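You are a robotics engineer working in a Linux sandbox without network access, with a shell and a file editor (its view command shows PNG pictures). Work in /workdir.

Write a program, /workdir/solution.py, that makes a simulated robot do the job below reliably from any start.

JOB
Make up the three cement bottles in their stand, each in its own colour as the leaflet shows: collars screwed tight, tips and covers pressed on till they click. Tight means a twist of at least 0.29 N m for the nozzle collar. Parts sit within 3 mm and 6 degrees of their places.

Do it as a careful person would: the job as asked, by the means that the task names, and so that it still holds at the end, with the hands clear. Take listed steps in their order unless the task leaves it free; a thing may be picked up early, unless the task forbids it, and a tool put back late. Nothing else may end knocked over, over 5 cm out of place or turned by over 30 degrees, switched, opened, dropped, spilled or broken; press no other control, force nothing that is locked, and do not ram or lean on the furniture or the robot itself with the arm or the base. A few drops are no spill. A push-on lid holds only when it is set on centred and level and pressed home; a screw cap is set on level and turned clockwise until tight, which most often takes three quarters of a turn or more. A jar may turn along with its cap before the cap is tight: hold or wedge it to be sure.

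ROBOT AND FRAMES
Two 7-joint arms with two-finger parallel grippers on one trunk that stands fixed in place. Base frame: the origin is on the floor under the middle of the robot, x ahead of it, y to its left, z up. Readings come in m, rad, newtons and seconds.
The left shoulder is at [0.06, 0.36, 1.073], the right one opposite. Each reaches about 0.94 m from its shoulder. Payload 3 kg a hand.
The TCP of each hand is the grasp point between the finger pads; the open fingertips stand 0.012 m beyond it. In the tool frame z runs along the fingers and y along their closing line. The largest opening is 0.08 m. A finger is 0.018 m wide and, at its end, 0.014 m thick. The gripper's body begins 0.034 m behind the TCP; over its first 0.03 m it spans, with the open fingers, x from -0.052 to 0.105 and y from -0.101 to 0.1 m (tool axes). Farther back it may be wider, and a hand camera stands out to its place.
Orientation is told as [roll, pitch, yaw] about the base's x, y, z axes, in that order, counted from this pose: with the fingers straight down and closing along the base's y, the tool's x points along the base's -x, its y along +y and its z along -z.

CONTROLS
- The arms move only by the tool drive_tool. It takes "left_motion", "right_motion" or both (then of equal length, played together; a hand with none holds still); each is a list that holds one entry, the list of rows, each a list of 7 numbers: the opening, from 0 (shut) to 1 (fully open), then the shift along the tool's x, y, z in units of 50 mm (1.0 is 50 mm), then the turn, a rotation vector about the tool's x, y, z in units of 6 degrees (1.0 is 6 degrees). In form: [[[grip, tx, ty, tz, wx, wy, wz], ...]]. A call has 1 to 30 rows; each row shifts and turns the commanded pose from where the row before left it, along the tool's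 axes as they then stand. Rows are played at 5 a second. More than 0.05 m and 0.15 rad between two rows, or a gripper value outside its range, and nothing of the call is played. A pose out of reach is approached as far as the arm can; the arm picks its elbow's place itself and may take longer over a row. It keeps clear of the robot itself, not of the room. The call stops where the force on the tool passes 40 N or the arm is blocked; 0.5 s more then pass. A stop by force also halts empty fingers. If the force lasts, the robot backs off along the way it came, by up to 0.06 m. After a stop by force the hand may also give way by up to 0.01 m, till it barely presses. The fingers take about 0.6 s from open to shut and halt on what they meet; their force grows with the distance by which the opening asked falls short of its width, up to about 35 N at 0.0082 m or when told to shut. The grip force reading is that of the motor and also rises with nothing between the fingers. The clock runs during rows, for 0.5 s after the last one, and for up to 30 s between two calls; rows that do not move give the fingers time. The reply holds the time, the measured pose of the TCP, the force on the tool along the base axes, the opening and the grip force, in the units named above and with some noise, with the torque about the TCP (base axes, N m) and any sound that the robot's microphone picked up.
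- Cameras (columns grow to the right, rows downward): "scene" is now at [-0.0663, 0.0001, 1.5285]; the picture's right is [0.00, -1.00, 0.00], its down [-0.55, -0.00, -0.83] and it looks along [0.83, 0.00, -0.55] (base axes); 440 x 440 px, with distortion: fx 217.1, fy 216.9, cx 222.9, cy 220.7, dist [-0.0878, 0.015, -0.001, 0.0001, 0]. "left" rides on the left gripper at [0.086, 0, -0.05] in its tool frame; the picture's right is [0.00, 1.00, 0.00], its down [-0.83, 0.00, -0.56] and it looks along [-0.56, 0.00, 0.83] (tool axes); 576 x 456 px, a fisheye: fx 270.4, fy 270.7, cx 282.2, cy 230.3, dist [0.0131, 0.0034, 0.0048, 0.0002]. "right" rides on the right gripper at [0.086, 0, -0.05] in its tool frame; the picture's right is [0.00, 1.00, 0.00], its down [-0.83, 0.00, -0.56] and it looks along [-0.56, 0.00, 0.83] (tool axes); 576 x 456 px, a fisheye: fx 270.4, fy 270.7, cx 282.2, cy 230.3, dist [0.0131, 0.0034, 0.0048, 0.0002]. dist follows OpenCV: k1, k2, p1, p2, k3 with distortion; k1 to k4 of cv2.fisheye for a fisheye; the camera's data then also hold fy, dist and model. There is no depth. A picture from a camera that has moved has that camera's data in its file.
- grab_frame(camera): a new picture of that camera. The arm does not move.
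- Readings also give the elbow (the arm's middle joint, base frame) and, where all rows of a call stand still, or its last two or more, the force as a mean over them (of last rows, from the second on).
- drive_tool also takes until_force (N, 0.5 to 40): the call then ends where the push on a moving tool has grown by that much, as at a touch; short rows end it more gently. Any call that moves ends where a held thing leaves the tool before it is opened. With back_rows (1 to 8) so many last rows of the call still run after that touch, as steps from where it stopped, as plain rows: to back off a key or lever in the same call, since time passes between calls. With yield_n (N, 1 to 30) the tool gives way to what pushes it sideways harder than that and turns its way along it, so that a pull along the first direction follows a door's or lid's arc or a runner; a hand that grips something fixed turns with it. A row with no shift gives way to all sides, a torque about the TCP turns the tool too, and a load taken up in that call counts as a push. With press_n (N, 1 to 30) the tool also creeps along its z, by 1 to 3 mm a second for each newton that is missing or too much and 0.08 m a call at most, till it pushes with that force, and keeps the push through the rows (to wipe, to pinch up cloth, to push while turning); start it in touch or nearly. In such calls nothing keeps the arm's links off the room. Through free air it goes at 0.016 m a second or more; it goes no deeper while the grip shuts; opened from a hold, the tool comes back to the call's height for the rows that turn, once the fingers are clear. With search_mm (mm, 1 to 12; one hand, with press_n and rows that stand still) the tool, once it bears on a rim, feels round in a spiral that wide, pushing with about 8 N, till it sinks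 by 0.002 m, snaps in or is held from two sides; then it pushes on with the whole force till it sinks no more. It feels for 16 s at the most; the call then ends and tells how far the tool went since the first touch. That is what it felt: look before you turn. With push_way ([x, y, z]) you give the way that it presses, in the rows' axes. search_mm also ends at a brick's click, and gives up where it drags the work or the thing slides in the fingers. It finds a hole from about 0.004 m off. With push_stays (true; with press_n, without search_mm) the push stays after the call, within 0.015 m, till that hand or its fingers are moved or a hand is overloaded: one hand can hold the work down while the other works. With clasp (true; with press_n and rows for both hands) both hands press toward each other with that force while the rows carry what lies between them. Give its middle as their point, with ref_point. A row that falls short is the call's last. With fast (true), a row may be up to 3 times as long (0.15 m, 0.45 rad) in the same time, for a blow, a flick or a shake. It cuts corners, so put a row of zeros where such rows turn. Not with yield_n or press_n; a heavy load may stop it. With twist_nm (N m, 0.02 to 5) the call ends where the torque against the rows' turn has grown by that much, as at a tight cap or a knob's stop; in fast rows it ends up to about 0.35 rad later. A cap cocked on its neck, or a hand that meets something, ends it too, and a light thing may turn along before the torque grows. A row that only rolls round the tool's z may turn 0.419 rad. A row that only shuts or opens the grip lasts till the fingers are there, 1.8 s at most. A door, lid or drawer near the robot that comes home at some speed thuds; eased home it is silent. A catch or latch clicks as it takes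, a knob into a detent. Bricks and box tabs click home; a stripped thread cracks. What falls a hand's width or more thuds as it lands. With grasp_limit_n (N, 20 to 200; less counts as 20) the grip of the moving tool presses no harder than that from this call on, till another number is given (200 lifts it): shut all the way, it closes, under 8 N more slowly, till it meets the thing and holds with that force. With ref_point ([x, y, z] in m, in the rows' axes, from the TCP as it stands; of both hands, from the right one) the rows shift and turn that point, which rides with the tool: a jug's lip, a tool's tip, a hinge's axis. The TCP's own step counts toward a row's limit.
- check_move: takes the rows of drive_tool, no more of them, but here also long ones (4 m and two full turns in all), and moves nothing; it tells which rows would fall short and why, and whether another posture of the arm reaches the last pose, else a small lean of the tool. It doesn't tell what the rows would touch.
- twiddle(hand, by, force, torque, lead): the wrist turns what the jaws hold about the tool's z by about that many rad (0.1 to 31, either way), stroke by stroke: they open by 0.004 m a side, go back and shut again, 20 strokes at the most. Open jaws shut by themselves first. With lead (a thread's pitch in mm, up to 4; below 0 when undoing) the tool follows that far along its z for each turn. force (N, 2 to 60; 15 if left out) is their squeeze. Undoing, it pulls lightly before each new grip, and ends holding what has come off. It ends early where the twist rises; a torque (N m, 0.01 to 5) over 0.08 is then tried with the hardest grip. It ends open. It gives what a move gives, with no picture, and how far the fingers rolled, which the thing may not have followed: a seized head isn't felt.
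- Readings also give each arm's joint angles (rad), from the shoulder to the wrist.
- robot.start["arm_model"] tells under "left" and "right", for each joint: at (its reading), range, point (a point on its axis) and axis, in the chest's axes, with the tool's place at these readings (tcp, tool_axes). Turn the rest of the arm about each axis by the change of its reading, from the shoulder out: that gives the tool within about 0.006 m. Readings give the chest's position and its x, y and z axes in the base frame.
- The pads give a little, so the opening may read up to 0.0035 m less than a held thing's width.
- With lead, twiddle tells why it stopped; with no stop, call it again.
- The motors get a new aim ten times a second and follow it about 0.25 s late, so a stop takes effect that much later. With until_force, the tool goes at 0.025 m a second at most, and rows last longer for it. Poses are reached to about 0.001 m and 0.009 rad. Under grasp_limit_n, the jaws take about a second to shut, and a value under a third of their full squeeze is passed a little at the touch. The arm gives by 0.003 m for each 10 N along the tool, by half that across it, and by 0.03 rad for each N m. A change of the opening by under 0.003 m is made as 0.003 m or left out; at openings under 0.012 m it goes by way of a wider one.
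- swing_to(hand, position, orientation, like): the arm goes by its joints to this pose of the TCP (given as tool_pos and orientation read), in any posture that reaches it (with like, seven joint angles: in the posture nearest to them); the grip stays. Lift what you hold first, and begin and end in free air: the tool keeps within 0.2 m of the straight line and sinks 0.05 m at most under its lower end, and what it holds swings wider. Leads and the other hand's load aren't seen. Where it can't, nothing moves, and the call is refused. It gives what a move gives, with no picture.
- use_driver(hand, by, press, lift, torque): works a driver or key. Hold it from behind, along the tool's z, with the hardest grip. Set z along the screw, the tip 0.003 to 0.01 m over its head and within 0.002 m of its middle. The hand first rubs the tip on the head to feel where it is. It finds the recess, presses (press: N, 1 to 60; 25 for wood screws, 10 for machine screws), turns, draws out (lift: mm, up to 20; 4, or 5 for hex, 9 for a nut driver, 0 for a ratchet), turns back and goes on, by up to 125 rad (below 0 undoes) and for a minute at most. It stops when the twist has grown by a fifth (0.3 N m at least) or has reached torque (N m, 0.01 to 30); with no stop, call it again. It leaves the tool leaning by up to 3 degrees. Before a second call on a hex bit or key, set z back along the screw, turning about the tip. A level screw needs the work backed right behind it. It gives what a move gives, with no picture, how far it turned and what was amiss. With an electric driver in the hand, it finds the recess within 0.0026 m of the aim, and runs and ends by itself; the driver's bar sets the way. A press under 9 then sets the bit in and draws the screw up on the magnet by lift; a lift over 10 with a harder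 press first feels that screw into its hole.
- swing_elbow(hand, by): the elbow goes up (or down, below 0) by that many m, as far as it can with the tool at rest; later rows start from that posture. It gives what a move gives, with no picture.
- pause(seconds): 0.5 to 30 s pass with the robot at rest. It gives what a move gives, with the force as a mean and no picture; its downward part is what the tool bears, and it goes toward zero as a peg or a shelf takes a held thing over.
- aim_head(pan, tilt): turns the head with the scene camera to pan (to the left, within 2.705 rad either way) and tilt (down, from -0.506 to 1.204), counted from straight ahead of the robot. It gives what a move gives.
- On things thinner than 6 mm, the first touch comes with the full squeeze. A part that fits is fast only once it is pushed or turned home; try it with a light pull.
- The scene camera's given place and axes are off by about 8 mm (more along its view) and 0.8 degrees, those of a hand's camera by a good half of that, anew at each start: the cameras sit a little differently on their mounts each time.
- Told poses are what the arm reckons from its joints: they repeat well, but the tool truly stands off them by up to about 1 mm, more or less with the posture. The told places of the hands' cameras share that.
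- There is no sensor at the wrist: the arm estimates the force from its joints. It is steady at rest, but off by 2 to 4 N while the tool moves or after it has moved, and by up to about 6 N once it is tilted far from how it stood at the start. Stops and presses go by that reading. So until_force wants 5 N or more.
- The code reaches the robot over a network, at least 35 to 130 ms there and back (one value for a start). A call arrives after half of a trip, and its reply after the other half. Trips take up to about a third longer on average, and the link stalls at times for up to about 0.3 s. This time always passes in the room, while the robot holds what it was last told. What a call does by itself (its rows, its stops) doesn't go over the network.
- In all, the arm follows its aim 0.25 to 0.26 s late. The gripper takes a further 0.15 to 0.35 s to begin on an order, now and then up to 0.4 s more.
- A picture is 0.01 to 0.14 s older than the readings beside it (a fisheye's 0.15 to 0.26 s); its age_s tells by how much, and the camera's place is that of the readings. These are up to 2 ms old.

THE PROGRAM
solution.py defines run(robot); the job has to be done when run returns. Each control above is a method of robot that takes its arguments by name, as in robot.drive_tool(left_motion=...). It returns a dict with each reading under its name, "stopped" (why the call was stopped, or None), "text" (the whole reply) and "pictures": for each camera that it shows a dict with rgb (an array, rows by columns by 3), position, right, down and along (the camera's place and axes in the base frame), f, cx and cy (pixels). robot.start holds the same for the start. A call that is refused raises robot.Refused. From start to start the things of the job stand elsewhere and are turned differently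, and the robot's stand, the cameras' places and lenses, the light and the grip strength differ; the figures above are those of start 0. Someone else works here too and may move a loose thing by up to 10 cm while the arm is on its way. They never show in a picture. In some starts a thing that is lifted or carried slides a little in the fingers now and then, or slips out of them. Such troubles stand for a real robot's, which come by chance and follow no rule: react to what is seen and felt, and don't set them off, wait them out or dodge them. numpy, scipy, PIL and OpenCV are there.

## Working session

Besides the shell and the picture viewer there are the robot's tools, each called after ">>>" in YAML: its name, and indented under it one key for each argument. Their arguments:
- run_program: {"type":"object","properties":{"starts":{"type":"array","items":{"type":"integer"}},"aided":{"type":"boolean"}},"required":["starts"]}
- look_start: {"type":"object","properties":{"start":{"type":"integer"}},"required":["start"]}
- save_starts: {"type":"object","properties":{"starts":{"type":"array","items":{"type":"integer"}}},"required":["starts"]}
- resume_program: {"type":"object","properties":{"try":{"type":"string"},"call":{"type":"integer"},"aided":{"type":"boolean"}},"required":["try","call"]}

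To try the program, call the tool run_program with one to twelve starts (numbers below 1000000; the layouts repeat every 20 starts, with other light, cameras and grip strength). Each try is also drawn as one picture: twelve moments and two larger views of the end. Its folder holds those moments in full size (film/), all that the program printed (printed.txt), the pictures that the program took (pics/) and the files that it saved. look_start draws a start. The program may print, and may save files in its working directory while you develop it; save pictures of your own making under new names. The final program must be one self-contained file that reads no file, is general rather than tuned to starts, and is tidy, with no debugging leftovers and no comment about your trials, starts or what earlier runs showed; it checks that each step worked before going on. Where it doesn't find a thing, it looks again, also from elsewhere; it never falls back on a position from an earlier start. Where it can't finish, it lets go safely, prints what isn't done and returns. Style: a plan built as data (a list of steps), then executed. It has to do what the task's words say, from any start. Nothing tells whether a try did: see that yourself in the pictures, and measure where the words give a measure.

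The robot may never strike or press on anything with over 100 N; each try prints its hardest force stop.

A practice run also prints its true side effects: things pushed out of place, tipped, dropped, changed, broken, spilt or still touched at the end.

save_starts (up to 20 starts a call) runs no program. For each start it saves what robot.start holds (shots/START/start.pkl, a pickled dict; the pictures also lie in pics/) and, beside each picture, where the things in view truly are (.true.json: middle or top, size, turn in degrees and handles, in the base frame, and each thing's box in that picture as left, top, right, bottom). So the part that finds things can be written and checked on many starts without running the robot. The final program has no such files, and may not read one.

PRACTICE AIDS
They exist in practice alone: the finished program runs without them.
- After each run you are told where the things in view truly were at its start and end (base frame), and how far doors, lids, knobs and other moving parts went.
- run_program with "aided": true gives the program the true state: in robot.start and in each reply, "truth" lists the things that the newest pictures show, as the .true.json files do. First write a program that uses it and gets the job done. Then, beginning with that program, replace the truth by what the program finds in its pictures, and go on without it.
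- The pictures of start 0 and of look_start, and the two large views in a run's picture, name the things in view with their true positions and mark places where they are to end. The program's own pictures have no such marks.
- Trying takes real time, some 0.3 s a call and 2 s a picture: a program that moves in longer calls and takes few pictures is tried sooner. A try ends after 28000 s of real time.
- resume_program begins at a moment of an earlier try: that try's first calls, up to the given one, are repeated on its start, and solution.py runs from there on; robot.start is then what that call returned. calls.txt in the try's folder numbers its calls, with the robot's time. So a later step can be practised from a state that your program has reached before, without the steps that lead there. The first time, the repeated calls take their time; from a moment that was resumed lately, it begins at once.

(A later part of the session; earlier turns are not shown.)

```bash
cd /workdir && cat build.sh && wc -l src/* && cat src/a_head.py src/c_arm.py
```

```text
#!/bin/bash
# build.sh final | build.sh dev ["stop words"] [run-folder "resume words"]
cd /workdir
cat src/a_head.py src/b_vision.py src/c_arm.py src/d_things.py src/e_job.py > solution.py
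if [ "$1" = dev ]; then
  printf '\nSTOP_AT = "%s"\n' "$2" >> solution.py
  python3 - "$3" "$4" >> solution.py <<'P'
import sys, pickle, base64, glob
if sys.argv[1]:
    st=[s for s in pickle.load(open(glob.glob(f'/workdir/runs/{sys.argv[1]}*')[0]+'/states.pkl','rb')) if s[0].startswith(sys.argv[2])][0]
    print('RESUME =', repr(base64.b64encode(pickle.dumps(st)).decode())); print('resume at call', st[1], st[0], file=sys.stderr)
else: print('RESUME = None')
P
  python3 -c "import os;print('EXTRA =',repr(open(os.environ['EXTRA']).read() if os.environ.get('EXTRA') else ''))" >> solution.py
  cat dev/addon.py >> solution.py
fi
python3 -c "import ast;ast.parse(open('solution.py').read())" && wc -l solution.py
   48 src/a_head.py
  298 src/b_vision.py
  222 src/c_arm.py
  141 src/d_things.py
  627 src/e_job.py
 1336 total
"""Makes up three cement bottles: bottles into the stand, collars screwed tight, tips and covers clicked on."""
from collections import Counter, namedtuple
from itertools import product

import cv2
import numpy as np
from scipy.spatial.transform import Rotation

MM = 0.001
UP = np.array([0.0, 0.0, 1.0])
FINGERS_DOWN = np.diag([-1.0, 1.0, -1.0])


class Trouble(Exception):
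    """A step did not go as it should; the text tells what was seen or felt."""


def turn(vector):
    return Rotation.from_rotvec(vector).as_matrix()


def turn_of(matrix):
    return Rotation.from_matrix(matrix).as_rotvec()


def length(vectors):
    return np.linalg.norm(vectors, axis=-1)


def unit(vectors):
    return vectors / (length(vectors)[..., None] + 1e-12)


def bearing(vector):
    return np.arctan2(vector[1], vector[0])


def swing(start, end):
    """The rotation vector that takes one direction to another the shortest way."""
    normal = np.cross(start, end)
    return unit(normal) * np.arctan2(length(normal), start @ end)


def axes_along(axis):
    """Axes whose z is the given one and whose y is level."""
    return turn(UP * bearing(axis)) @ turn([0, length(swing(UP, axis)), 0])


# ---------------------------------------------------------------- hands

def tool_axes(yaw, tilt=0.0):
    """Fingers down, turned by yaw; a tilt above zero lowers the camera."""
    return turn(UP * yaw) @ turn([0, -tilt, 0]) @ FINGERS_DOWN


class Link:
    """The robot, and its latest readings."""

    def __init__(self, robot):
        self.robot, self.reply = robot, robot.start

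    def call(self, control, **arguments):
        try:
            self.reply = getattr(self.robot, control)(**arguments)
        except self.robot.Refused as refusal:
            raise Trouble(f'{control} was refused: {refusal}') from None
        return self.reply


class Hand:
    SHIFT_UNIT, TURN_UNIT, OPEN = 50 * MM, np.radians(6), 80 * MM
    PAD = np.array([0, 0, 4 * MM])
    TWIST_LIMIT = np.radians(142)
    UPPER_ARM, FOREARM = 0.326, 0.392
    BODY = (((-22, -101, -110), (22, 101, -34)), ((-52, -16, -80), (-20, 16, -45)), ((72, -15, -82), (112, 15, -43)),
            ((-50, -50, -260), (50, 50, -110)))
    FINGER = (((-9, 0, -6), (9, 14, 12)), ((-11, 8, -34), (11, 27, -6)))

    def __init__(self, link, side):
        self.link, self.side = link, side
        self.sign = 1 if side == 'left' else -1
        self.shoulder = np.array([0.06, 0.36 * self.sign, 1.073])
        self.lens = np.array([0.086, 0.0, -0.0504])
        self.lens_axes = turn([0, -np.arctan2(0.5617, 0.8273), 0]) @ turn(UP * np.pi / 2)
        self.opening = self.OPEN
        self.load = self.load_foot = self.load_axes = None
        self.aim, self.aim_axes = self.place, self.axes

    def reading(self, name):
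        return np.array(self.link.reply[f'{self.side}_{name}'])

    @property
    def place(self):
        return self.reading('tool_pos')

    @property
    def axes(self):
        return Rotation.from_euler('xyz', self.reading('orientation')).as_matrix() @ FINGERS_DOWN

    @property
    def is_level(self):
        return self.axes[2, 2] > -0.3

    @property
    def load_pose(self):
        return self.place + self.axes @ self.load_foot, self.axes @ self.load_axes

    def is_at(self, place, axes, shift, spin):
        return length((place - self.place) * [1, 1, 0.5]) < shift and length(turn_of(axes @ self.axes.T)) < spin

    def wrist(self, place, axes):
        """Where the end of the forearm lies from the shoulder in that pose."""
        flange = place - self.shoulder - 0.207 * axes[:, 2]
        return flange - 0.088 * unit(flange - (flange @ axes[:, 2]) * axes[:, 2])

    def spare_reach(self, place, axes):
        return self.UPPER_ARM + self.FOREARM - length(self.wrist(place, axes))

    def wrist_bend(self, place, axes):
        """How far the fingers point below the line of the forearm; near zero the wrist flips and the elbow drops."""
        wrist = self.wrist(place, axes)
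        far = length(wrist)
        cosine = (far ** 2 + self.FOREARM ** 2 - self.UPPER_ARM ** 2) / (2 * far * self.FOREARM)
        slope = np.arccos(min(cosine, 1.0)) - np.arcsin(wrist[2] / far) + 0.21
        return -np.arcsin(axes[:, 2] @ (np.sin(slope) * unit(wrist * [1, 1, 0]) + np.cos(slope) * UP))

    def strain(self, place, axes):
        """How awkward a pose is for the arm to take from where it is; endless if it cannot."""
        spare, twist, bend = self.spare_reach(place, axes), self.twist(place, axes), self.wrist_bend(place, axes)
        if spare < 0 or abs(twist) > self.TWIST_LIMIT or bend < 0.15:
            return np.inf
        return (0.1 * abs(twist - 0.8 * self.sign) + 0.03 * length(turn_of(axes @ self.axes.T))
                + max(0.0, 0.5 - spare / (40 * MM)) + max(0.0, 0.4 - bend))

    def within_reach(self, place, axes):
        while self.spare_reach(place, axes) < 3 * MM:
            place = place + 2 * MM * unit(self.shoulder - place)
        return place

    def middle_yaw(self, place):
        """The yaw at which the wrist's last joint is in the middle of its range."""
        return bearing(place - self.shoulder) - 0.8 * self.sign

    def posture(self, place, axes):
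        """A pose as seven numbers that can be blended: place, lean and a yaw within the wrist's range."""
        lean = swing(-UP, axes[:, 2])
        twist = bearing(-turn(-lean) @ axes[:, 0]) - self.middle_yaw(place)
        return np.r_[place, lean, self.middle_yaw(place) + (twist + np.pi) % (2 * np.pi) - np.pi]

    def twist(self, place, axes):
        return self.posture(place, axes)[6] - self.middle_yaw(place)

    def path(self, start, start_axes, end, end_axes, step):
        first, last = self.posture(start, start_axes), self.posture(end, end_axes)
        change = last - first
        count = int(max(length(change[:3]) / step, (length(change[3:6]) + abs(change[6])) / 0.13)) + 1
        return [(pose[:3], turn(pose[3:6]) @ tool_axes(pose[6])) for pose in np.linspace(first, last, count + 1)[1:]]

    def boxes(self, opening, loaded=True):
        """Lowest and highest corners of the boxes that the hand and its load fill, in the tool frame."""
        finger = np.array(self.FINGER) * MM + [0, opening / 2, 0]
        boxes = [np.array(self.BODY) * MM, finger, np.sort(finger * [1, -1, 1], axis=1)]
        if loaded and self.load:
            points = self.load_foot + self.load.shape.surface @ self.load_axes.T
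            boxes.append([[points.min(0), points.max(0)]])
        return np.concatenate(boxes)

    def drive(self, rows, **how):
        """Play rows of shifts and turns; returns whether they all ran."""
        rows = [[self.opening / self.OPEN, *map(float, row)] for row in rows]
        stopped = self.link.call('drive_tool', **{f'{self.side}_motion': [rows]}, **how)['stopped']
        if stopped or 'press_n' in how:
            self.aim, self.aim_axes = self.place, self.axes
        if self.load and (self.reading('width') < 2 * MM or 'left the tool' in (stopped or '')):
            part, self.load = self.load, None
            part.lose(self.place)
            raise Trouble(f'the {part} is not between the fingers')
        if stopped and 'until_force' not in how:
            raise Trouble(f'the {self.side} hand was stopped: {stopped}')
        return not stopped

    def follow(self, poses, **how):
        for start in range(0, len(poses), 30):
            rows = []
            for place, axes in poses[start:start + 30]:
                shift = np.round((place - self.aim) @ self.aim_axes, 4)
                spin = np.round(turn_of(self.aim_axes.T @ axes) / self.TURN_UNIT, 2)
                rows.append(np.r_[shift / self.SHIFT_UNIT, spin])
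                self.aim = self.aim + self.aim_axes @ shift
                self.aim_axes = self.aim_axes @ turn(spin * self.TURN_UNIT)
            if not self.drive(rows, **how):
                return False
        return True

    def go(self, place, axes=None, step=35 * MM, **how):
        return self.follow(self.path(self.aim, self.aim_axes, place, self.aim_axes if axes is None else axes, step), **how)

    def settle(self, place, axes):
        """Go to a pose in free air and take out what error is left."""
        self.go(place, axes, 8 * MM)
        for _ in range(4):
            miss, spin = place - self.place, turn_of(axes @ self.axes.T)
            if self.is_at(place, axes, 0.3 * MM, 0.01):
                break
            if self.is_at(place, axes, 8 * MM, 0.1):
                self.follow([(self.aim + 0.8 * miss, turn(0.8 * spin) @ self.aim_axes)])
            else:
                self.aim, self.aim_axes = self.place, self.axes
                self.go(place, axes, 8 * MM)
        self.aim, self.aim_axes = self.place, self.axes
        if not self.is_at(place, axes, 2 * MM, 0.05):
            raise Trouble(f'the {self.side} hand fell short of its aim')

    def roll(self, angle, step=0.4, **how):
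        """Turn about the fingers' axis; above zero is clockwise as seen from the wrist."""
        count = int(np.ceil(abs(angle) / step))
        spin = round(angle / count / self.TURN_UNIT, 2)
        self.aim_axes = self.aim_axes @ turn(UP * spin * count * self.TURN_UNIT)
        self.drive([[0, 0, 0, 0, 0, spin]] * count, **how)

    def swing_to(self, place, axes, like):
        angles = Rotation.from_matrix(axes @ FINGERS_DOWN).as_euler('xyz')
        stopped = self.link.call('swing_to', hand=self.side, position=place.tolist(), orientation=angles.tolist(),
                                 like=like)['stopped']
        self.aim, self.aim_axes = self.place, self.axes
        if stopped:
            raise Trouble(f'the {self.side} arm was stopped: {stopped}')

    def jaws(self, opening):
        if opening != self.opening:
            self.opening = opening
            self.drive([np.zeros(6)])

    def take(self, part):
        """Shut the fingers on a part; they centre it and, unless it lies end to end between them, square it up."""
        foot, axes = (part.foot - self.place) @ self.axes, self.axes.T @ part.axes
        if abs(axes[1, 2]) < 0.8:
            axes = turn(swing(axes[:, 2], unit(axes[:, 2] * [1, 0, 1]))) @ axes
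        foot[1] = -axes[1, 2] * part.shape.height / 2
        self.load, self.load_foot, self.load_axes = part, foot, axes
        part.lose(part.foot)
        self.jaws(0.0)

    def look(self):
        self.link.call('pause', seconds=0.5)
        picture = self.link.robot.grab_frame(camera=self.side)['pictures'][self.side]
        return View(picture, self.place + self.axes @ self.lens, self.axes @ self.lens_axes)

    def calibrate(self):
        """Find how the camera sits on its mount from where it shows the open finger pads."""
        self.jaws(self.OPEN)
        place, axes, matched = fit([self.look()], [PadShape(-1), PadShape(1)], 'black', self.place, self.axes,
                                   [4 * MM] * 3 + [0.005] * 3, reach=12 * MM)
        if matched < 0.8:
            raise Trouble(f'the {self.side} camera does not show the finger pads clearly')
        self.lens = (self.place + self.axes @ self.lens - place) @ axes
        self.lens_axes = axes.T @ self.axes @ self.lens_axes


def gap(boxes, place, axes, points):
    """The distance from boxes that ride on the tool to the nearest of the points."""
    local = ((points - place) @ axes)[:, None]
    return length(np.maximum(0, np.maximum(boxes[:, 0] - local, local - boxes[:, 1]))).min()


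def lowest(boxes, place, axes):
    """The height of the lowest corner of boxes that ride on the tool."""
    return place[2] + (boxes * axes[2]).min(1).sum(1).min()
```

```bash
cd /workdir && cat src/d_things.py
```

```text
# ---------------------------------------------------------------- things

# grip: height of the pads on the part; tilt: the hand's preferred lean; sway: how far it may swing in the fingers;
# mouth, seat: height of the part's foot on its base where it first meets it and where it comes to rest.
Kind = namedtuple('Kind', 'name shape grip tilt sway mouth seat')
BOTTLE_PROFILE = [(0, 18.5), (2.5, 21), (52, 21), (56.7, 19.9), (60.8, 17.4), (63.5, 12), (64.5, 9), (74, 9), (76, 8.3)]
COLLAR_PROFILE = [(0, 12.7), (0.4, 13), (11.5, 13), (13, 12.4), (15.5, 5.7), (23.7, 5.5), (23.8, 2.7), (29.5, 2.4)]
SEATED_BOTTLE = Lathe(BOTTLE_PROFILE, band=(30, 48), sunk=25)
BOTTLE = Kind('bottle', Lathe(BOTTLE_PROFILE, band=(30, 48)), 43 * MM, 0.0, 0.15, 22 * MM, 0.0)
COLLAR = Kind('collar', Lathe(COLLAR_PROFILE), 10.5 * MM, 0.25, 0.001, 76 * MM, 74 * MM)
TIP = Kind('tip', Lathe([(0, 5.8), (11, 5.8), (11.1, 3.7), (32.8, 1.0)]), 11.5 * MM, 0.4, 0.001, 30 * MM, 24 * MM)
COVER = Kind('cover', Lathe([(0, 6.3), (24, 6.35), (26, 6.0), (28, 2.7)]), 12.5 * MM, 0.4, 0.001, 33 * MM, 11 * MM)
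COLLAR_HOME = 66 * MM
LOOSE, ON_BASE, RUN_DOWN, TIGHT = range(4)


class Stand:
    """The stand: the middle of its top, its axes, and which pocket each colour's label marks."""

    def __init__(self, top, yaw):
        self.top, self.axes = top, turn(UP * yaw)
        self.pockets, self.empty = {}, {-1, 0, 1}

    @classmethod
    def find(cls, views):
        """The stand, if a grey patch in the views has its outline and its three labels."""
        shape = StandShape(())
        for spot in spots(views, 'grey'):
            yaws = np.radians(np.arange(-60, 61, 3))
            guesses = [(*lay_on(views, shape, 'grey', spot, turn(UP * yaw)), yaw) for yaw in yaws]
            share, top, yaw = max(guesses, key=lambda guess: guess[0])
            stand = cls(top, yaw)
            if share > 0.5 and stand.measure(views, 0.7) and stand.read_labels(views):
                return stand
        return None

    def read_labels(self, views):
        label = np.mgrid[-34:-34:1j, -32:32:33j, -24:-4:9j].reshape(3, -1).T * MM
        for colour in COLOURS:
            shares = [painted(views, colour, self.top + (label + [0, index * StandShape.PITCH, 0]) @ self.axes.T)
                      for index in (-1, 0, 1)]
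            if max(shares) > 0.02:
                self.pockets[colour] = int(np.argmax(shares)) - 1
        return len(set(self.pockets.values())) == 3

    def measure(self, views, needed=0.45):
        """Correct the pose by the views; returns whether they show the stand there."""
        top, axes, matched = fit(views, [StandShape(self.empty)], None, self.top, self.axes,
                                 [5 * MM] * 3 + [1e-5, 1e-5, 0.05])
        if matched > needed:
            self.top, self.axes = top, axes
        return matched > needed

    def depth_of(self, points):
        """How deep each point lies inside the stand, pockets not counted; below zero outside it."""
        local = (points - self.top) @ self.axes
        return np.minimum((StandShape.HALF - np.abs(local[..., :2])).min(-1), -local[..., 2])

    def surface(self):
        grid = np.mgrid[-1:1:9j, -1:1:27j].reshape(2, -1).T * StandShape.HALF
        return self.top + np.vstack([np.c_[grid, np.full(len(grid), z)] for z in (0, -14 * MM)]) @ self.axes.T


class Pocket:
    def __init__(self, stand, colour):
        self.stand, self.colour, self.index = stand, colour, stand.pockets[colour]

    def __str__(self):
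        return f'{self.colour} pocket'

    def at(self, height):
        return self.stand.top + self.stand.axes @ [0, self.index * StandShape.PITCH, height - StandShape.DEPTH]

    def measure(self, views):
        return self.stand.measure(views)


class Part:
    """A bottle, collar, tip or cover, the base that it goes on, and its pose where that is known."""
    POSES = [np.eye(3)] + [axes_along(np.array([np.cos(a), np.sin(a), 0])) for a in np.arange(18) * np.pi / 9]

    def __init__(self, kind, colour, base):
        self.kind, self.colour, self.base = kind, colour, base
        self.foot, self.axes, self.lost_near = None, np.eye(3), None
        self.state, self.tried = LOOSE, []

    def __str__(self):
        return f'{self.colour} {self.kind.name}'

    @property
    def shape(self):
        return SEATED_BOTTLE if self.kind is BOTTLE and self.state != LOOSE else self.kind.shape

    @property
    def lean(self):
        return length(swing(UP, self.axes[:, 2]))

    @property
    def stands(self):
        return self.lean < 0.15

    @property
    def middle(self):
        return self.at(self.shape.height / 2)

    def at(self, height):
        return self.foot + self.axes[:, 2] * height

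    def surface(self):
        return self.foot + self.shape.surface @ self.axes.T

    def lose(self, near):
        self.foot, self.lost_near, self.state = None, near, LOOSE

    def shown(self, views, foot, axes):
        return np.mean([view.match(self.shape, self.colour, foot, axes).shown for view in views])

    def measure(self, views, reach=10 * MM, needed=0.35):
        """Correct the pose by the views; returns whether they show the part there."""
        foot, axes, matched = fit(views, [self.shape], self.colour, self.foot, self.axes, [5 * MM] * 3 + [0.1] * 3,
                                  reach=reach)
        seen = matched > needed and self.shown(views, foot, axes) > 0.55
        if seen:
            self.foot, self.axes = foot, axes
        return seen



    def examine(self, views):
        """Like measure, for a part that has fallen over: either end may be its top, and either may lie higher."""
        fits = []
        for sense, slope in product((1, -1), (0.0, 0.3, -0.3)):
            axes = axes_along(unit(sense * unit(self.axes[:, 2] * [1, 1, 0]) + slope * UP))
            foot = self.middle - axes[:, 2] * self.shape.height / 2
            foot, axes, matched = fit(views, [self.shape], self.colour, foot, axes, [5 * MM] * 3 + [0.2] * 3)
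            overlap = np.mean([view.match(self.shape, self.colour, foot, axes).overlap for view in views])
            fits.append((matched + overlap, foot, axes))
        score, foot, axes = max(fits, key=lambda found: found[0])
        if score > 1.0:
            self.foot, self.axes = foot, axes
        return score > 1.0
```

```bash
cd /workdir && cat src/e_job.py
```

```text
# ---------------------------------------------------------------- the bench: looking and getting about

Stance = namedtuple('Stance', 'cost hand place axes opening')
Guess = namedtuple('Guess', 'share part foot axes')


class Bench:
    """What is known of the bench, and the ways to look at it and to move over it."""
    RACK = np.r_[np.mgrid[-74:74:38j, -12:12:7j, 8:8:1j].reshape(3, -1).T, [(x, 0, 14) for x in (-50, 0, 50)]] * MM

    def __init__(self, robot):
        self.link = Link(robot)
        self.left, self.right = self.hands = Hand(self.link, 'left'), Hand(self.link, 'right')
        self.stand, self.parts, self.racks, self.resting_places = None, {}, [], []

    @property
    def board(self):
        return self.stand.top[2] - StandShape.HEIGHT

    def obstacles(self, near, above, *without):
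        """Points on the things near a place that stand above some height."""
        things = [self.stand] + [part for part in self.parts.values() if part.foot is not None and part not in without]
        points = np.vstack([thing.surface() for thing in things] + self.racks)
        return np.vstack([points[(length((points - near)[:, :2]) < 0.22) & (points[:, 2] > above)], near + 10 * UP])

    def room(self, hand, place, axes):
        """The free distance round the hand and its load in that pose."""
        boxes = hand.boxes(hand.reading('width'))
        return min(gap(boxes, place, axes, self.obstacles(place, self.board)), lowest(boxes, place, axes) - self.board)

    def travel(self, hand, place, axes):
        """Up, across and down, just high enough for the hand and its load to pass over everything."""
        start, start_axes = hand.aim, hand.aim_axes
        needed = min(12 * MM, self.room(hand, start, start_axes), self.room(hand, place, axes)) - 1 * MM
        for height in max(start[2], place[2]) + np.arange(20) * 10 * MM:
            ends = [np.r_[end[:2], height] for end in (start, place)]
            if all(self.room(hand, *pose) > needed for pose in hand.path(ends[0], start_axes, ends[1], axes, 15 * MM)):
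                break
        if height - start[2] > 5 * MM:
            hand.go(ends[0], start_axes, 20 * MM)
        if height - place[2] > 5 * MM:
            hand.go(ends[1], axes)
        hand.go(place, axes, 25 * MM)

    def park(self, hand):
        place = np.array([0.52, 0.36 * hand.sign, self.board + 0.24])
        if hand.is_level:
            hand.go(hand.aim + hand.aim_axes[:, 2] * (0.58 - hand.aim[0]))
            hand.go(np.r_[hand.aim[:2], place[2] + 0.03])
            hand.swing_to(place + 0.03 * UP, FINGERS_DOWN, [0.0, 0.3, 0.0, 1.9, 0.0, 1.0, 0.0])
        elif length(hand.place - place) > 0.05:
            self.travel(hand, place, FINGERS_DOWN)

    def make_way_for(self, hand):
        for other in self.hands:
            if other is not hand or other.is_level:
                self.park(other)

    def look_both_sides(self, hand, place, axes, back=45 * MM, aside=25 * MM):
        """Two views of what lies at the fingers in that pose, from a little way back."""
        views = []
        for side in sorted((-aside, aside), key=lambda side: length(place + axes[:, 1] * side - hand.place)):
            post = hand.within_reach(place + axes @ [0, side, -back], axes)
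            while self.room(hand, post, axes) < 8 * MM:
                post = post + 5 * MM * UP
            self.travel(hand, post, axes)
            views.append(hand.look())
        return views

    def find_stand(self):
        for x, hand, y in product((0.6, 0.68, 0.5), self.hands, (0.14, 0.34)):
            views = []
            for side in (0.05, -0.05):
                hand.go(np.array([x, (y + side) * hand.sign, 1.0]), FINGERS_DOWN)
                views.append(hand.look())
            stand = Stand.find(views)
            if stand:
                return stand
            hand.go(np.array([0.52, 0.36 * hand.sign, 1.0]), FINGERS_DOWN)
        raise Trouble('the stand is not to be seen')

    def follow_stand(self):
        """Find the stand anew, and move what is built up in it along."""
        for hand in self.hands:
            self.park(hand)
        stand, found = self.stand, self.find_stand()
        spin = found.axes @ stand.axes.T
        for part in self.parts.values():
            if part.state != LOOSE:
                part.foot, part.axes = found.top + spin @ (part.foot - stand.top), spin @ part.axes
        stand.top, stand.axes = found.top, found.axes

    def note_rack(self, kind):
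        """Note the rack with three pegs under a row of parts."""
        feet = np.array([part.foot for part in self.parts.values() if part.kind is kind and part.foot is not None])
        if len(feet) == 3:
            row = np.linalg.svd(feet - feet.mean(0))[2][0]
            self.racks.append(np.r_[feet.mean(0)[:2], self.board] + self.RACK @ turn(UP * bearing(row)).T)

    def search(self, views, parts):
        """Tell which part each patch of colour looks most like, and give lost parts the pose of their best patch."""
        built = [part for part in self.parts.values() if part.state != LOOSE]
        for colour in {part.colour for part in parts}:
            rivals = [part for part in self.parts.values() if part.colour == colour and part.state == LOOSE]
            places = [spot for spot in spots(views, colour) if -10 * MM < spot[2] - self.board < 0.14
                      and all(length(part.surface() - spot).min() > 6 * MM for part in built)]
            guesses = [max((self.guess(views, part, spot) for part in rivals), key=lambda guess: guess.share) for spot in places]
            for share, part, foot, axes in sorted(guesses, key=lambda guess: -guess.share):
                if share > 0.56 and part in parts and part.foot is None:
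                    part.foot, part.axes = foot, axes
        for part in parts:
            if part.foot is None and part.base in built:
                seat = part.base.at(part.kind.seat)
                if all(view.frames(seat) for view in views) and part.shown(views, seat, np.eye(3)) > 0.8:
                    part.foot, part.axes = seat, np.eye(3)

    def guess(self, views, part, spot):
        """The likeliest pose of a part at a spot, standing or lying."""
        guesses = [Guess(0.0, part, spot, np.eye(3))]
        for axes in Part.POSES[:None if spot[2] - self.board < 50 * MM else 1]:
            share, foot = lay_on(views, part.shape, part.colour, spot, axes)
            if share > 0.5 and self.could_rest(part, foot, axes):
                guesses.append(Guess(share + 0.03 * axes[2, 2], part, foot, axes))
        return max(guesses, key=lambda guess: guess.share)

    def could_rest(self, part, foot, axes):
        """Whether the pose is one on the bench or over the stand, and not taken by a part that is built in."""
        middle = foot + axes[:, 2] * part.shape.height / 2
        for other in self.parts.values():
            if other.state != LOOSE and other is not part.base and length(other.middle - middle) < 12 * MM:
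                return False
        points = foot + part.shape.surface @ axes.T
        if part.kind is BOTTLE and axes[2, 2] > 0.9 and length(foot - part.base.at(0)) < 15 * MM:
            return True
        depths, height = self.stand.depth_of(points), points[:, 2].min() - self.board
        over_stand = self.stand.depth_of(np.r_[middle[:2], self.board]) > -10 * MM
        return depths.max() < 4 * MM and -14 * MM < height < (0.13 if over_stand else 22 * MM)

    def survey(self, parts):
        """Look over the bench from one place after another till all these parts are found."""
        row = [self.stand.top + [0, y, 0] for y in (-0.3, 0.3, -0.1, 0.1)]
        targets = [part.lost_near for part in parts if part.lost_near is not None] + row
        for (nearer, yaw), target in product(((0.12, 0.0), (0.04, 0.9), (0.04, -0.9), (0.2, 0.0)), targets):
            lost = [part for part in parts if part.foot is None]
            if not lost:
                return
            hand = min((hand for hand in self.hands if not hand.load), key=lambda hand: length(hand.shoulder - target))
            self.make_way_for(hand)
            hand.jaws(hand.OPEN)
            place = np.r_[target[0] - nearer, target[1], self.board + 0.17]
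            self.search(self.look_both_sides(hand, place, tool_axes(yaw, 0.1), 0.0, 40 * MM), lost)

    def notice_changes(self, views):
        """Follow loose parts that the views show to be no longer where they were."""
        for part in self.parts.values():
            if part.state == LOOSE and part.foot is not None and all(view.frames(part.foot) for view in views):
                if part.shown(views, part.foot, part.axes) < 0.2:
                    before, part.foot = part.foot, None
                    self.search(views, [part])
                    if part.foot is None:
                        part.foot = before


# ---------------------------------------------------------------- handling parts

class Handler(Bench):
    """Picking parts up and putting them down."""
    YAWS = np.arange(24) * np.pi / 12
    TILTS, LYING_TILTS = (0, 0.12, 0.25, 0.4, 0.6, -0.2, -0.4), (-1.08, -1.16)
    STEEPEST, SLANT = 0.93, 0.25

    @staticmethod
    def opening_for(part, slack):
        return round(2 * (part.shape.radius + slack), 3)

    @staticmethod
    def best(stances):
        return min((stance for stance in stances if stance and stance.cost < np.inf), key=lambda stance: stance.cost, default=None)

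    def stance(self, hand, part, grip, goal, picking):
        """The best pose of a hand that has the part at the goal; grip and goal are each a foot and an axis."""
        foot, axis = goal
        frame = axes_along(axis) if axis[2] < 1 else np.eye(3)
        own = foot + part.shape.surface @ frame.T
        floor = own[:, 2].min() if picking else self.board
        lean = swing(FINGERS_DOWN @ grip[1], UP)
        if not picking and foot[2] < floor + 2 * MM:
            lean = lean - unit(lean) * np.clip(length(lean) - self.STEEPEST, 0, self.SLANT)
        opening = self.opening_for(part, (10 if picking else 4) * MM)
        boxes, others = hand.boxes(opening, loaded=False), self.obstacles(foot, floor + 4 * MM, part)
        stances = []
        for yaw in self.YAWS:
            axes = frame @ turn(UP * yaw) @ turn(lean) @ FINGERS_DOWN
            place = foot - axes @ grip[0]
            rise = max(0.0, floor + 1.2 * MM - lowest(boxes, place, axes))
            place = place + rise * UP
            if (length(swing(axes[:, 2], -UP)) < self.STEEPEST + 0.01 and rise < (3 if axis[2] > 0.5 else 7.5) * MM
                    and hand.strain(place, axes) < np.inf and (not picking or gap(boxes, place, axes, own) > 1.5 * MM)):
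                room = min(gap(boxes, place + lift, axes, others) for lift in (0, 15 * MM * UP, -20 * MM * axes[:, 2]))
                if room > (2.5 if axis[2] > 0.5 else 6) * MM:
                    cost = hand.strain(place, axes) + max(0.0, 1.5 - room / (10 * MM))
                    stances.append(Stance(cost, hand, place, axes, opening))
        return self.best(stances)

    def stance_for(self, part, foot):
        """The best stance for taking a part with a grip that can then set it upright with its foot there."""
        height = part.kind.grip if part.stands else max(part.kind.grip, 14.5 * MM)
        start = (part.at(height) - UP * height, UP) if part.stands else (part.foot, part.axes[:, 2])
        stances = []
        for hand, tilt in product(self.hands, self.TILTS if part.stands else self.LYING_TILTS):
            axis = tool_axes(0, tilt).T @ UP
            pick = self.stance(hand, part, (hand.PAD - axis * height, axis), start, True)
            put = pick and self.stance(hand, part, ((start[0] - pick.place) @ pick.axes, axis), (foot, UP), False)
            if put:
                stances.append(pick._replace(cost=pick.cost + put.cost + 2 * abs(tilt - part.kind.tilt)))
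        return self.best(stances)

    def stance_above(self, part):
        """The stance with the most room for taking a part with the fingers straight down, however it lies."""
        own, others, stances = part.surface(), self.obstacles(part.foot, self.board, part), []
        for hand, yaw, shift in product(self.hands, self.YAWS, np.arange(-8, 9, 2) * MM):
            axes = tool_axes(yaw)
            place = part.at(part.kind.grip - 2 * MM) + shift * axes[:, 0]
            local = (own - place) @ axes
            ends = local[:, 1].min(), local[:, 1].max()
            opening = round(ends[1] - ends[0] + 7 * MM, 3)
            place = place + np.mean(ends) * axes[:, 1]
            place[2] = max(place[2] + 12 * MM - min(0.75 * part.shape.radius, 10 * MM), own[:, 2].max() - 30 * MM)
            if opening <= hand.OPEN and hand.strain(place, axes) < np.inf:
                boxes = np.concatenate([hand.boxes(width) for width in (0, opening / 2, opening)])
                room = gap(boxes, place, axes, others[others[:, 2] > place[2] - 12 * MM])
                askew = abs(part.axes[:, 2] @ axes[:, 1])
                cost = (hand.strain(place, axes) + max(0.0, 3 - room / (1.5 * MM)) + abs(shift) / (12 * MM)
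                        + askew * (0.5 + 2 * np.sqrt(1 - min(askew, 1) ** 2))
                        + sum(abs(way @ axes[:, 1]) > 0.95 for way in part.tried))
                stances += [Stance(cost, hand, place, axes, opening)] * int(room > 0.5 * MM)
        return self.best(stances)

    def choose_grasp(self, part):
        """A stance for taking a part: to its base if that can be, else to stand it up, else to get it into the clear."""
        stance = part.stands and self.stance_for(part, part.base.at(part.kind.seat))
        if not stance and not part.tried:
            stance = self.stance_for(part, self.resting_place(part))
        stance = stance or self.stance_above(part)
        if not stance:
            part.lose(part.foot)
            raise Trouble(f'no hand can get at the {part}')
        return stance

    def resting_place(self, part):
        """The clearest place in front of the stand."""
        def merit(place):
            return min(0.07, length(self.obstacles(place, self.board, part) - place).min()) - 0.05 * length(place - self.stand.top)
        return max(self.resting_places, key=merit)

    def look_at_loose(self, part):
        """Take a close look at a loose part; returns the hand that did, if the part is about where it was expected."""
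        expected = part.middle
        if part.stands:
            stance = self.choose_grasp(part)
        else:
            place = expected + 12 * MM * UP
            poses = [tool_axes(bearing(part.axes[:, 2]) + side) for side in (-np.pi / 2, np.pi / 2)]
            stance = self.best(Stance(hand.strain(hand.within_reach(place, axes), axes) + length(place - hand.shoulder),
                                      hand, place, axes, hand.OPEN) for hand, axes in product(self.hands, poses))
        self.make_way_for(stance.hand)
        stance.hand.jaws(stance.opening)
< truncated lines 268-323 >
... axis * hand.load.shape.height / 2
            boxes = hand.boxes(hand.reading('width') + 8 * MM)
            place[2] += self.board + 1 * MM - lowest(boxes, place, axes)
            room = gap(boxes, place, axes, self.obstacles(place, self.board))
            askew = abs(abs(bearing(axis @ self.stand.axes)) - np.radians(145))
            cost = hand.strain(place, axes) + max(0.0, 3 - room / (5 * MM)) + 2 * askew
            stances.append(Stance(cost, hand, place, axes, None))
        return self.best(stances)

    def release(self, hand):
        """Take the push off the part, open the fingers and draw back; returns the part."""
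        part = hand.load
        hand.go(np.r_[hand.aim[:2], hand.place[2] - 0.5 * MM], step=3 * MM)
        part.foot, part.axes = hand.load_pose
        hand.load = None
        hand.jaws(min(hand.OPEN, round(float(hand.reading('width')) + 9 * MM, 3)))
        hand.go(hand.aim + 40 * MM * UP, step=8 * MM)
        return part

    def set_aside(self, hand):
        """Put the hand's load down in the clear, upright if the grip allows it."""
        spot = self.resting_place(hand.load)
        stance = self.load_stance(hand, spot) or self.lying_stance(hand, spot)
        if not stance:
            raise Trouble(f'there is no place to put the {hand.load} down')
        self.travel(hand, stance.place + 20 * MM * UP, stance.axes)
        hand.go(stance.place - 4 * MM * UP, step=2 * MM, until_force=6)
        part = self.release(hand)
        part.lose(part.foot)

    def stance_at_mouth(self, hand):
        return self.load_stance(hand, hand.load.base.at(hand.load.kind.mouth))

    def bring(self, part):
        """Fetch a part and hold it centred over its base; one that is awkwardly held is set down and taken anew."""
        for _ in range(5):
            hand = next((hand for hand in self.hands if hand.load is part), None) or self.pick(part)
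            stance = self.stance_at_mouth(hand)
            if stance:
                views = self.look_both_sides(hand, stance.place, stance.axes, 30 * MM)
                if not part.base.measure(views):
                    self.follow_stand()
                    raise Trouble(f'the {part.base} was not where it was expected')
                self.check_load(hand, views[-1])
                stance = self.stance_at_mouth(hand)
            if stance:
                self.travel(hand, stance.place + 14 * MM * UP, stance.axes)
                return hand, stance
            self.set_aside(hand)
        raise Trouble(f'the {part} cannot be brought upright')

    def probes(self, hand, stance, spreads):
        """Hold the load over the mouth of its base, then over one spot after another in rings round it."""
        part = hand.load
        for spread, angle in [(0.0, 0), *product(spreads, (180, 0, 120, 300, 60, 240))]:
            place = stance.place + stance.axes[:, 1] @ turn(UP * np.radians(angle + 90)) * spread
            hand.settle(place + 5 * MM * UP, stance.axes)
            yield place
            hand.go(np.r_[hand.aim[:2], place[2] + 5 * MM], step=3 * MM)
        self.set_aside(hand)
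        raise Trouble(f'the {part} finds no way on to the {part.base}')

    def let_go_on_base(self, hand, stance, tolerance):
        """Release a part and see that it sits on its base."""
        part = self.release(hand)
        part.state = ON_BASE
        seat = part.base.at(part.kind.seat)
        if not part.measure(self.look_both_sides(hand, stance.place, stance.axes, 35 * MM), 5 * MM):
            part.lose(seat)
            raise Trouble(f'the {part} is not to be seen on the {part.base}')
        if length(part.foot - seat) > tolerance or part.lean > 0.1:
            part.state = LOOSE
            raise Trouble(f'the {part} sits {length(part.foot - seat) / MM:.1f} mm and {np.degrees(part.lean):.0f} degrees off')


# ---------------------------------------------------------------- the job's steps

class Job(Handler):
    def find_things(self):
        for hand in self.hands:
            hand.go(np.array([0.52, 0.36 * hand.sign, 1.0]), FINGERS_DOWN)
            hand.calibrate()
        self.stand = self.find_stand()
        for colour in COLOURS:
            base = Pocket(self.stand, colour)
            for kind in (BOTTLE, COLLAR, TIP, COVER):
                base = self.parts[kind.name, colour] = Part(kind, colour, base)
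        self.resting_places = [self.stand.top + self.stand.axes @ [-0.12, y, -StandShape.HEIGHT] for y in np.arange(-4, 6) * 0.03]
        self.survey(list(self.parts.values()))
        self.note_rack(TIP)
        self.note_rack(COVER)

    def seat_bottle(self, colour):
        bottle = self.parts['bottle', colour]
        hand, stance = self.bring(bottle)
        for place in self.probes(hand, stance, [1.2 * MM, 2.4 * MM]):
            if hand.go(place - 8 * MM * UP, step=2 * MM, until_force=7):
                break
        floor = place - BOTTLE.mouth * UP
        hand.go(floor - 3 * MM * UP, step=3 * MM, until_force=8)
        if hand.place[2] - floor[2] > 3.5 * MM:
            raise Trouble(f'the {bottle} stopped {(hand.place[2] - floor[2]) / MM:.0f} mm short of the floor of its pocket')
        self.let_go_on_base(hand, stance, 3.5 * MM)
        self.stand.empty.discard(bottle.base.index)

    def set_collar(self, colour):
        hand, stance = self.bring(self.parts['collar', colour])
        hand.settle(stance.place + 5 * MM * UP, stance.axes)
        hand.go(stance.place - 6 * MM * UP, step=2 * MM, until_force=10)
        self.let_go_on_base(hand, stance, 3.5 * MM)

    def run_down_collar(self, colour):
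        """Turn a collar stroke by stroke till it sinks no further."""
        collar, hand = self.parts['collar', colour], self.left
        axes = tool_axes(hand.middle_yaw(collar.foot) + hand.TWIST_LIMIT)
        self.make_way_for(hand)
        hand.jaws(self.opening_for(collar, 7 * MM))
        if not collar.measure(self.look_both_sides(hand, collar.at(13.5 * MM), axes)):
            raise Trouble(f'the {collar} is not to be seen on its bottle')
        self.travel(hand, collar.at(13.5 * MM) + 35 * MM * UP, axes)
        if not hand.go(collar.at(14.5 * MM), axes, 5 * MM, until_force=8):
            raise Trouble(f'the hand met something on its way to the {collar}')
        for _ in range(8):
            before = collar.foot[2]
            hand.settle(collar.at(13.5 * MM), axes)
            hand.jaws(0.0)
            hand.roll(2 * hand.TWIST_LIMIT, 0.21, press_n=10)
            hand.go(hand.aim + 6 * MM * UP, step=3 * MM)
            hand.jaws(self.opening_for(collar, 7 * MM))
            views = [hand.look()]
            hand.roll(-2 * hand.TWIST_LIMIT)
            if not collar.measure(views + [hand.look()], 5 * MM):
                raise Trouble(f'the {collar} is not to be seen on its bottle')
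            if before - collar.foot[2] < 1.3 * MM and collar.foot[2] < collar.base.at(COLLAR_HOME + 3 * MM)[2]:
                hand.go(hand.aim + 40 * MM * UP, step=10 * MM)
                collar.state = RUN_DOWN
                return
        raise Trouble(f'the {collar} does not run down its thread')

    def hold_bottle(self, bottle):
        """Take a bottle from the front with the right hand level, just over the stand."""
        hand = self.right
        axes = self.stand.axes @ tool_axes(np.pi, -np.radians(87))
        ahead, aside = self.stand.axes[:, 0], self.stand.axes[:, 1]
        hand.jaws(self.opening_for(bottle, 8 * MM))
        if not hand.is_level:
            self.park(self.left)
            hand.swing_to(bottle.foot - 0.15 * ahead + 0.24 * UP, axes, [0.55, 1.0, 0.02, 1.59, -2.47, 1.0, -0.35])
        views = []
        for side in (20 * MM, -20 * MM):
            hand.go(bottle.foot - 65 * MM * ahead + side * aside + 65 * MM * UP, axes, 25 * MM)
            views.append(hand.look())
        if not bottle.measure(views):
            raise Trouble(f'the {bottle} is not where it was')
        place = bottle.at(49 * MM) - 8 * MM * ahead
        hand.settle(place - 40 * MM * ahead, axes)
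        if not hand.go(place, axes, 5 * MM, until_force=8):
            raise Trouble(f'the hand met something on its way to the {bottle}')
        hand.settle(place, axes)
        hand.jaws(0.0)

    def twist_felt(self):
        return (self.left.reading('wrist_torque')[2] - self.right.reading('wrist_torque')[2]) / 2

    def twist_tight(self, collar, axes):
        """Ratchet a collar with the left hand till both wrists have felt it to be tight in three strokes running."""
        hand, place, peaks = self.left, collar.at(13.5 * MM), []
        while len(peaks) < 3 or min(peaks[-3:]) < 0.32:
            if len(peaks) == 14:
                raise Trouble(f'the {collar} takes a twist of only {np.mean(peaks[-3:]):.2f} N m')
            hand.settle(place, axes)
            rest, twists = self.twist_felt(), []
            hand.jaws(0.0)
            while len(twists) < 6 and max(twists, default=0) < 0.6:
                hand.roll(np.radians(3))
                twists.append(self.twist_felt() - rest)
            peaks.append(np.mean(sorted(twists)[-2:]))
            hand.roll(-np.radians(1.5))
            hand.jaws(self.opening_for(collar, 4 * MM))
        return np.mean(peaks[-3:])

    def tighten_collar(self, colour):
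        collar, hand, holder = self.parts['collar', colour], self.left, self.right
        axes = self.stand.axes @ tool_axes(np.radians(42))
        self.hold_bottle(collar.base)
        self.travel(hand, collar.at(13.5 * MM) + 100 * MM * UP, axes)
        hand.jaws(self.opening_for(collar, 7 * MM))
        hand.settle(collar.at(13.5 * MM) + 90 * MM * UP, axes)
        if not hand.go(collar.at(14.5 * MM), axes, 5 * MM, until_force=8):
            raise Trouble(f'the hand met something on its way to the {collar}')
        if not collar.measure([hand.look()], 5 * MM):
            raise Trouble(f'the {collar} is not between the open fingers')
        print(f'The {collar} took a twist of about {self.twist_tight(collar, axes):.2f} N m.')
        hand.go(hand.aim + 110 * MM * UP, step=15 * MM)
        holder.jaws(self.opening_for(collar.base, 1 * MM))
        holder.jaws(self.opening_for(collar.base, 8 * MM))
        holder.go(holder.aim - 57 * MM * self.stand.axes[:, 0] + 3 * MM * UP, step=10 * MM)
        collar.base.measure([holder.look()])
        collar.state = TIGHT

    def push(self, hand, place, depth):
        """Aim that far below a pose, leaning against the way that the arm gives; returns how far below it the hand is."""
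        outward = unit((place - hand.shoulder) * [1, 1, 0])
        hand.go(place - depth * (UP + 0.12 * outward), step=1.5 * MM, until_force=30)
        return place[2] - hand.place[2]

    def press_home(self, hand, mouth):
        """Push harder and harder for as long as the load keeps going in; returns whether it clicked.

        The arm is a spring, so the distance by which the hand lags behind its aim measures the push.
        """
        travel = hand.load.kind.mouth - hand.load.kind.seat
        if not hand.go(mouth - (travel - 8 * MM) * UP, step=2 * MM, until_force=7):
            return False
        first_bearing = None
        for depth in travel + np.arange(-5, 20, 2) * MM:
            sunk = self.push(hand, mouth, depth)
            if 'heard: snap' in self.link.reply['text']:
                self.push(hand, mouth, depth + 2 * MM)
                return True
            lag = depth - sunk
            if first_bearing is None and lag > 2 * MM:
                first_bearing = sunk
            on_rim = lag > 7.5 * MM and sunk < min(first_bearing + 0.9 * MM, 8 * MM)
            if on_rim or lag > 14.5 * MM or sunk > travel + 4 * MM:
                break
        return False

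    def click_on(self, part):
        hand, stance = self.bring(part)
        for place in self.probes(hand, stance, [1.8 * MM]):
            if self.press_home(hand, place):
                break
        self.let_go_on_base(hand, stance, 5 * MM)

    def fit_tip(self, colour):
        self.click_on(self.parts['tip', colour])

    def fit_cover(self, colour):
        self.click_on(self.parts['cover', colour])

    def back_off(self):
        """After trouble: let go of whatever is not being carried, and get the hands off the work."""
        for hand in self.hands:
            if not hand.load and hand.opening == 0:
                hand.jaws(min(hand.OPEN, round(float(hand.reading('width')) + 10 * MM, 3)))
            if self.stand and hand.place[2] < self.board + 0.17:
                away = -60 * MM * self.stand.axes[:, 0] if hand.is_level else (110 if self.right.is_level else 35) * MM * UP
                hand.go(hand.place + away, step=8 * MM)

    def clear_hands(self):
        for hand in self.hands:
            if hand.load:
                self.set_aside(hand)
            self.park(hand)


# ---------------------------------------------------------------- the plan

Step = namedtuple('Step', 'words action part state')
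STAGES = [
    [('stand the {} bottle in its pocket', Job.seat_bottle, 'bottle', ON_BASE)],
    [('set the {} collar on its bottle', Job.set_collar, 'collar', ON_BASE),
     ('screw the {} collar down', Job.run_down_collar, 'collar', RUN_DOWN)],
    [('tighten the {} collar', Job.tighten_collar, 'collar', TIGHT)],
    [('press the {} tip on', Job.fit_tip, 'tip', ON_BASE)],
    [('press the {} cover on', Job.fit_cover, 'cover', ON_BASE)],
]
PLAN = [Step(words.format(colour), action, (name, colour), state)
        for stage in STAGES for colour in COLOURS for words, action, name, state in stage]
TRIES = 6


def attempt(job, words, action, *arguments):
    """Try an action, and back off if there is trouble; returns whether it worked."""
    try:
        action(job, *arguments)
        return True
    except Trouble as trouble:
        print(f'{words}: {trouble}')
    if action is not Job.back_off:
        attempt(job, 'back off', Job.back_off)
    return False


def open_steps(job):
    return [step for step in PLAN if step.part not in job.parts or job.parts[step.part].state < step.state]


def next_step(job, tries):
    """The first open step that is still worth trying and waits for no other on its bottle."""
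    firsts = {step.part[1]: step for step in reversed(open_steps(job))}
    return next((step for step in PLAN if step in firsts.values() and tries[step] < TRIES), None)


def run(robot):
    job, tries = Job(robot), Counter()
    if any(attempt(job, 'find the stand and the parts', Job.find_things) for _ in range(3)):
        while step := next_step(job, tries):
            tries[step] += 1
            if not attempt(job, step.words, step.action, step.part[1]) and tries[step] == TRIES:
                attempt(job, 'clear the hands', Job.clear_hands)
        any(attempt(job, 'clear the hands', Job.clear_hands) for _ in range(3))
    undone = [step.words for step in open_steps(job)]
    print('Not done: ' + '; '.join(undone) if undone else 'All three bottles are made up.')
```

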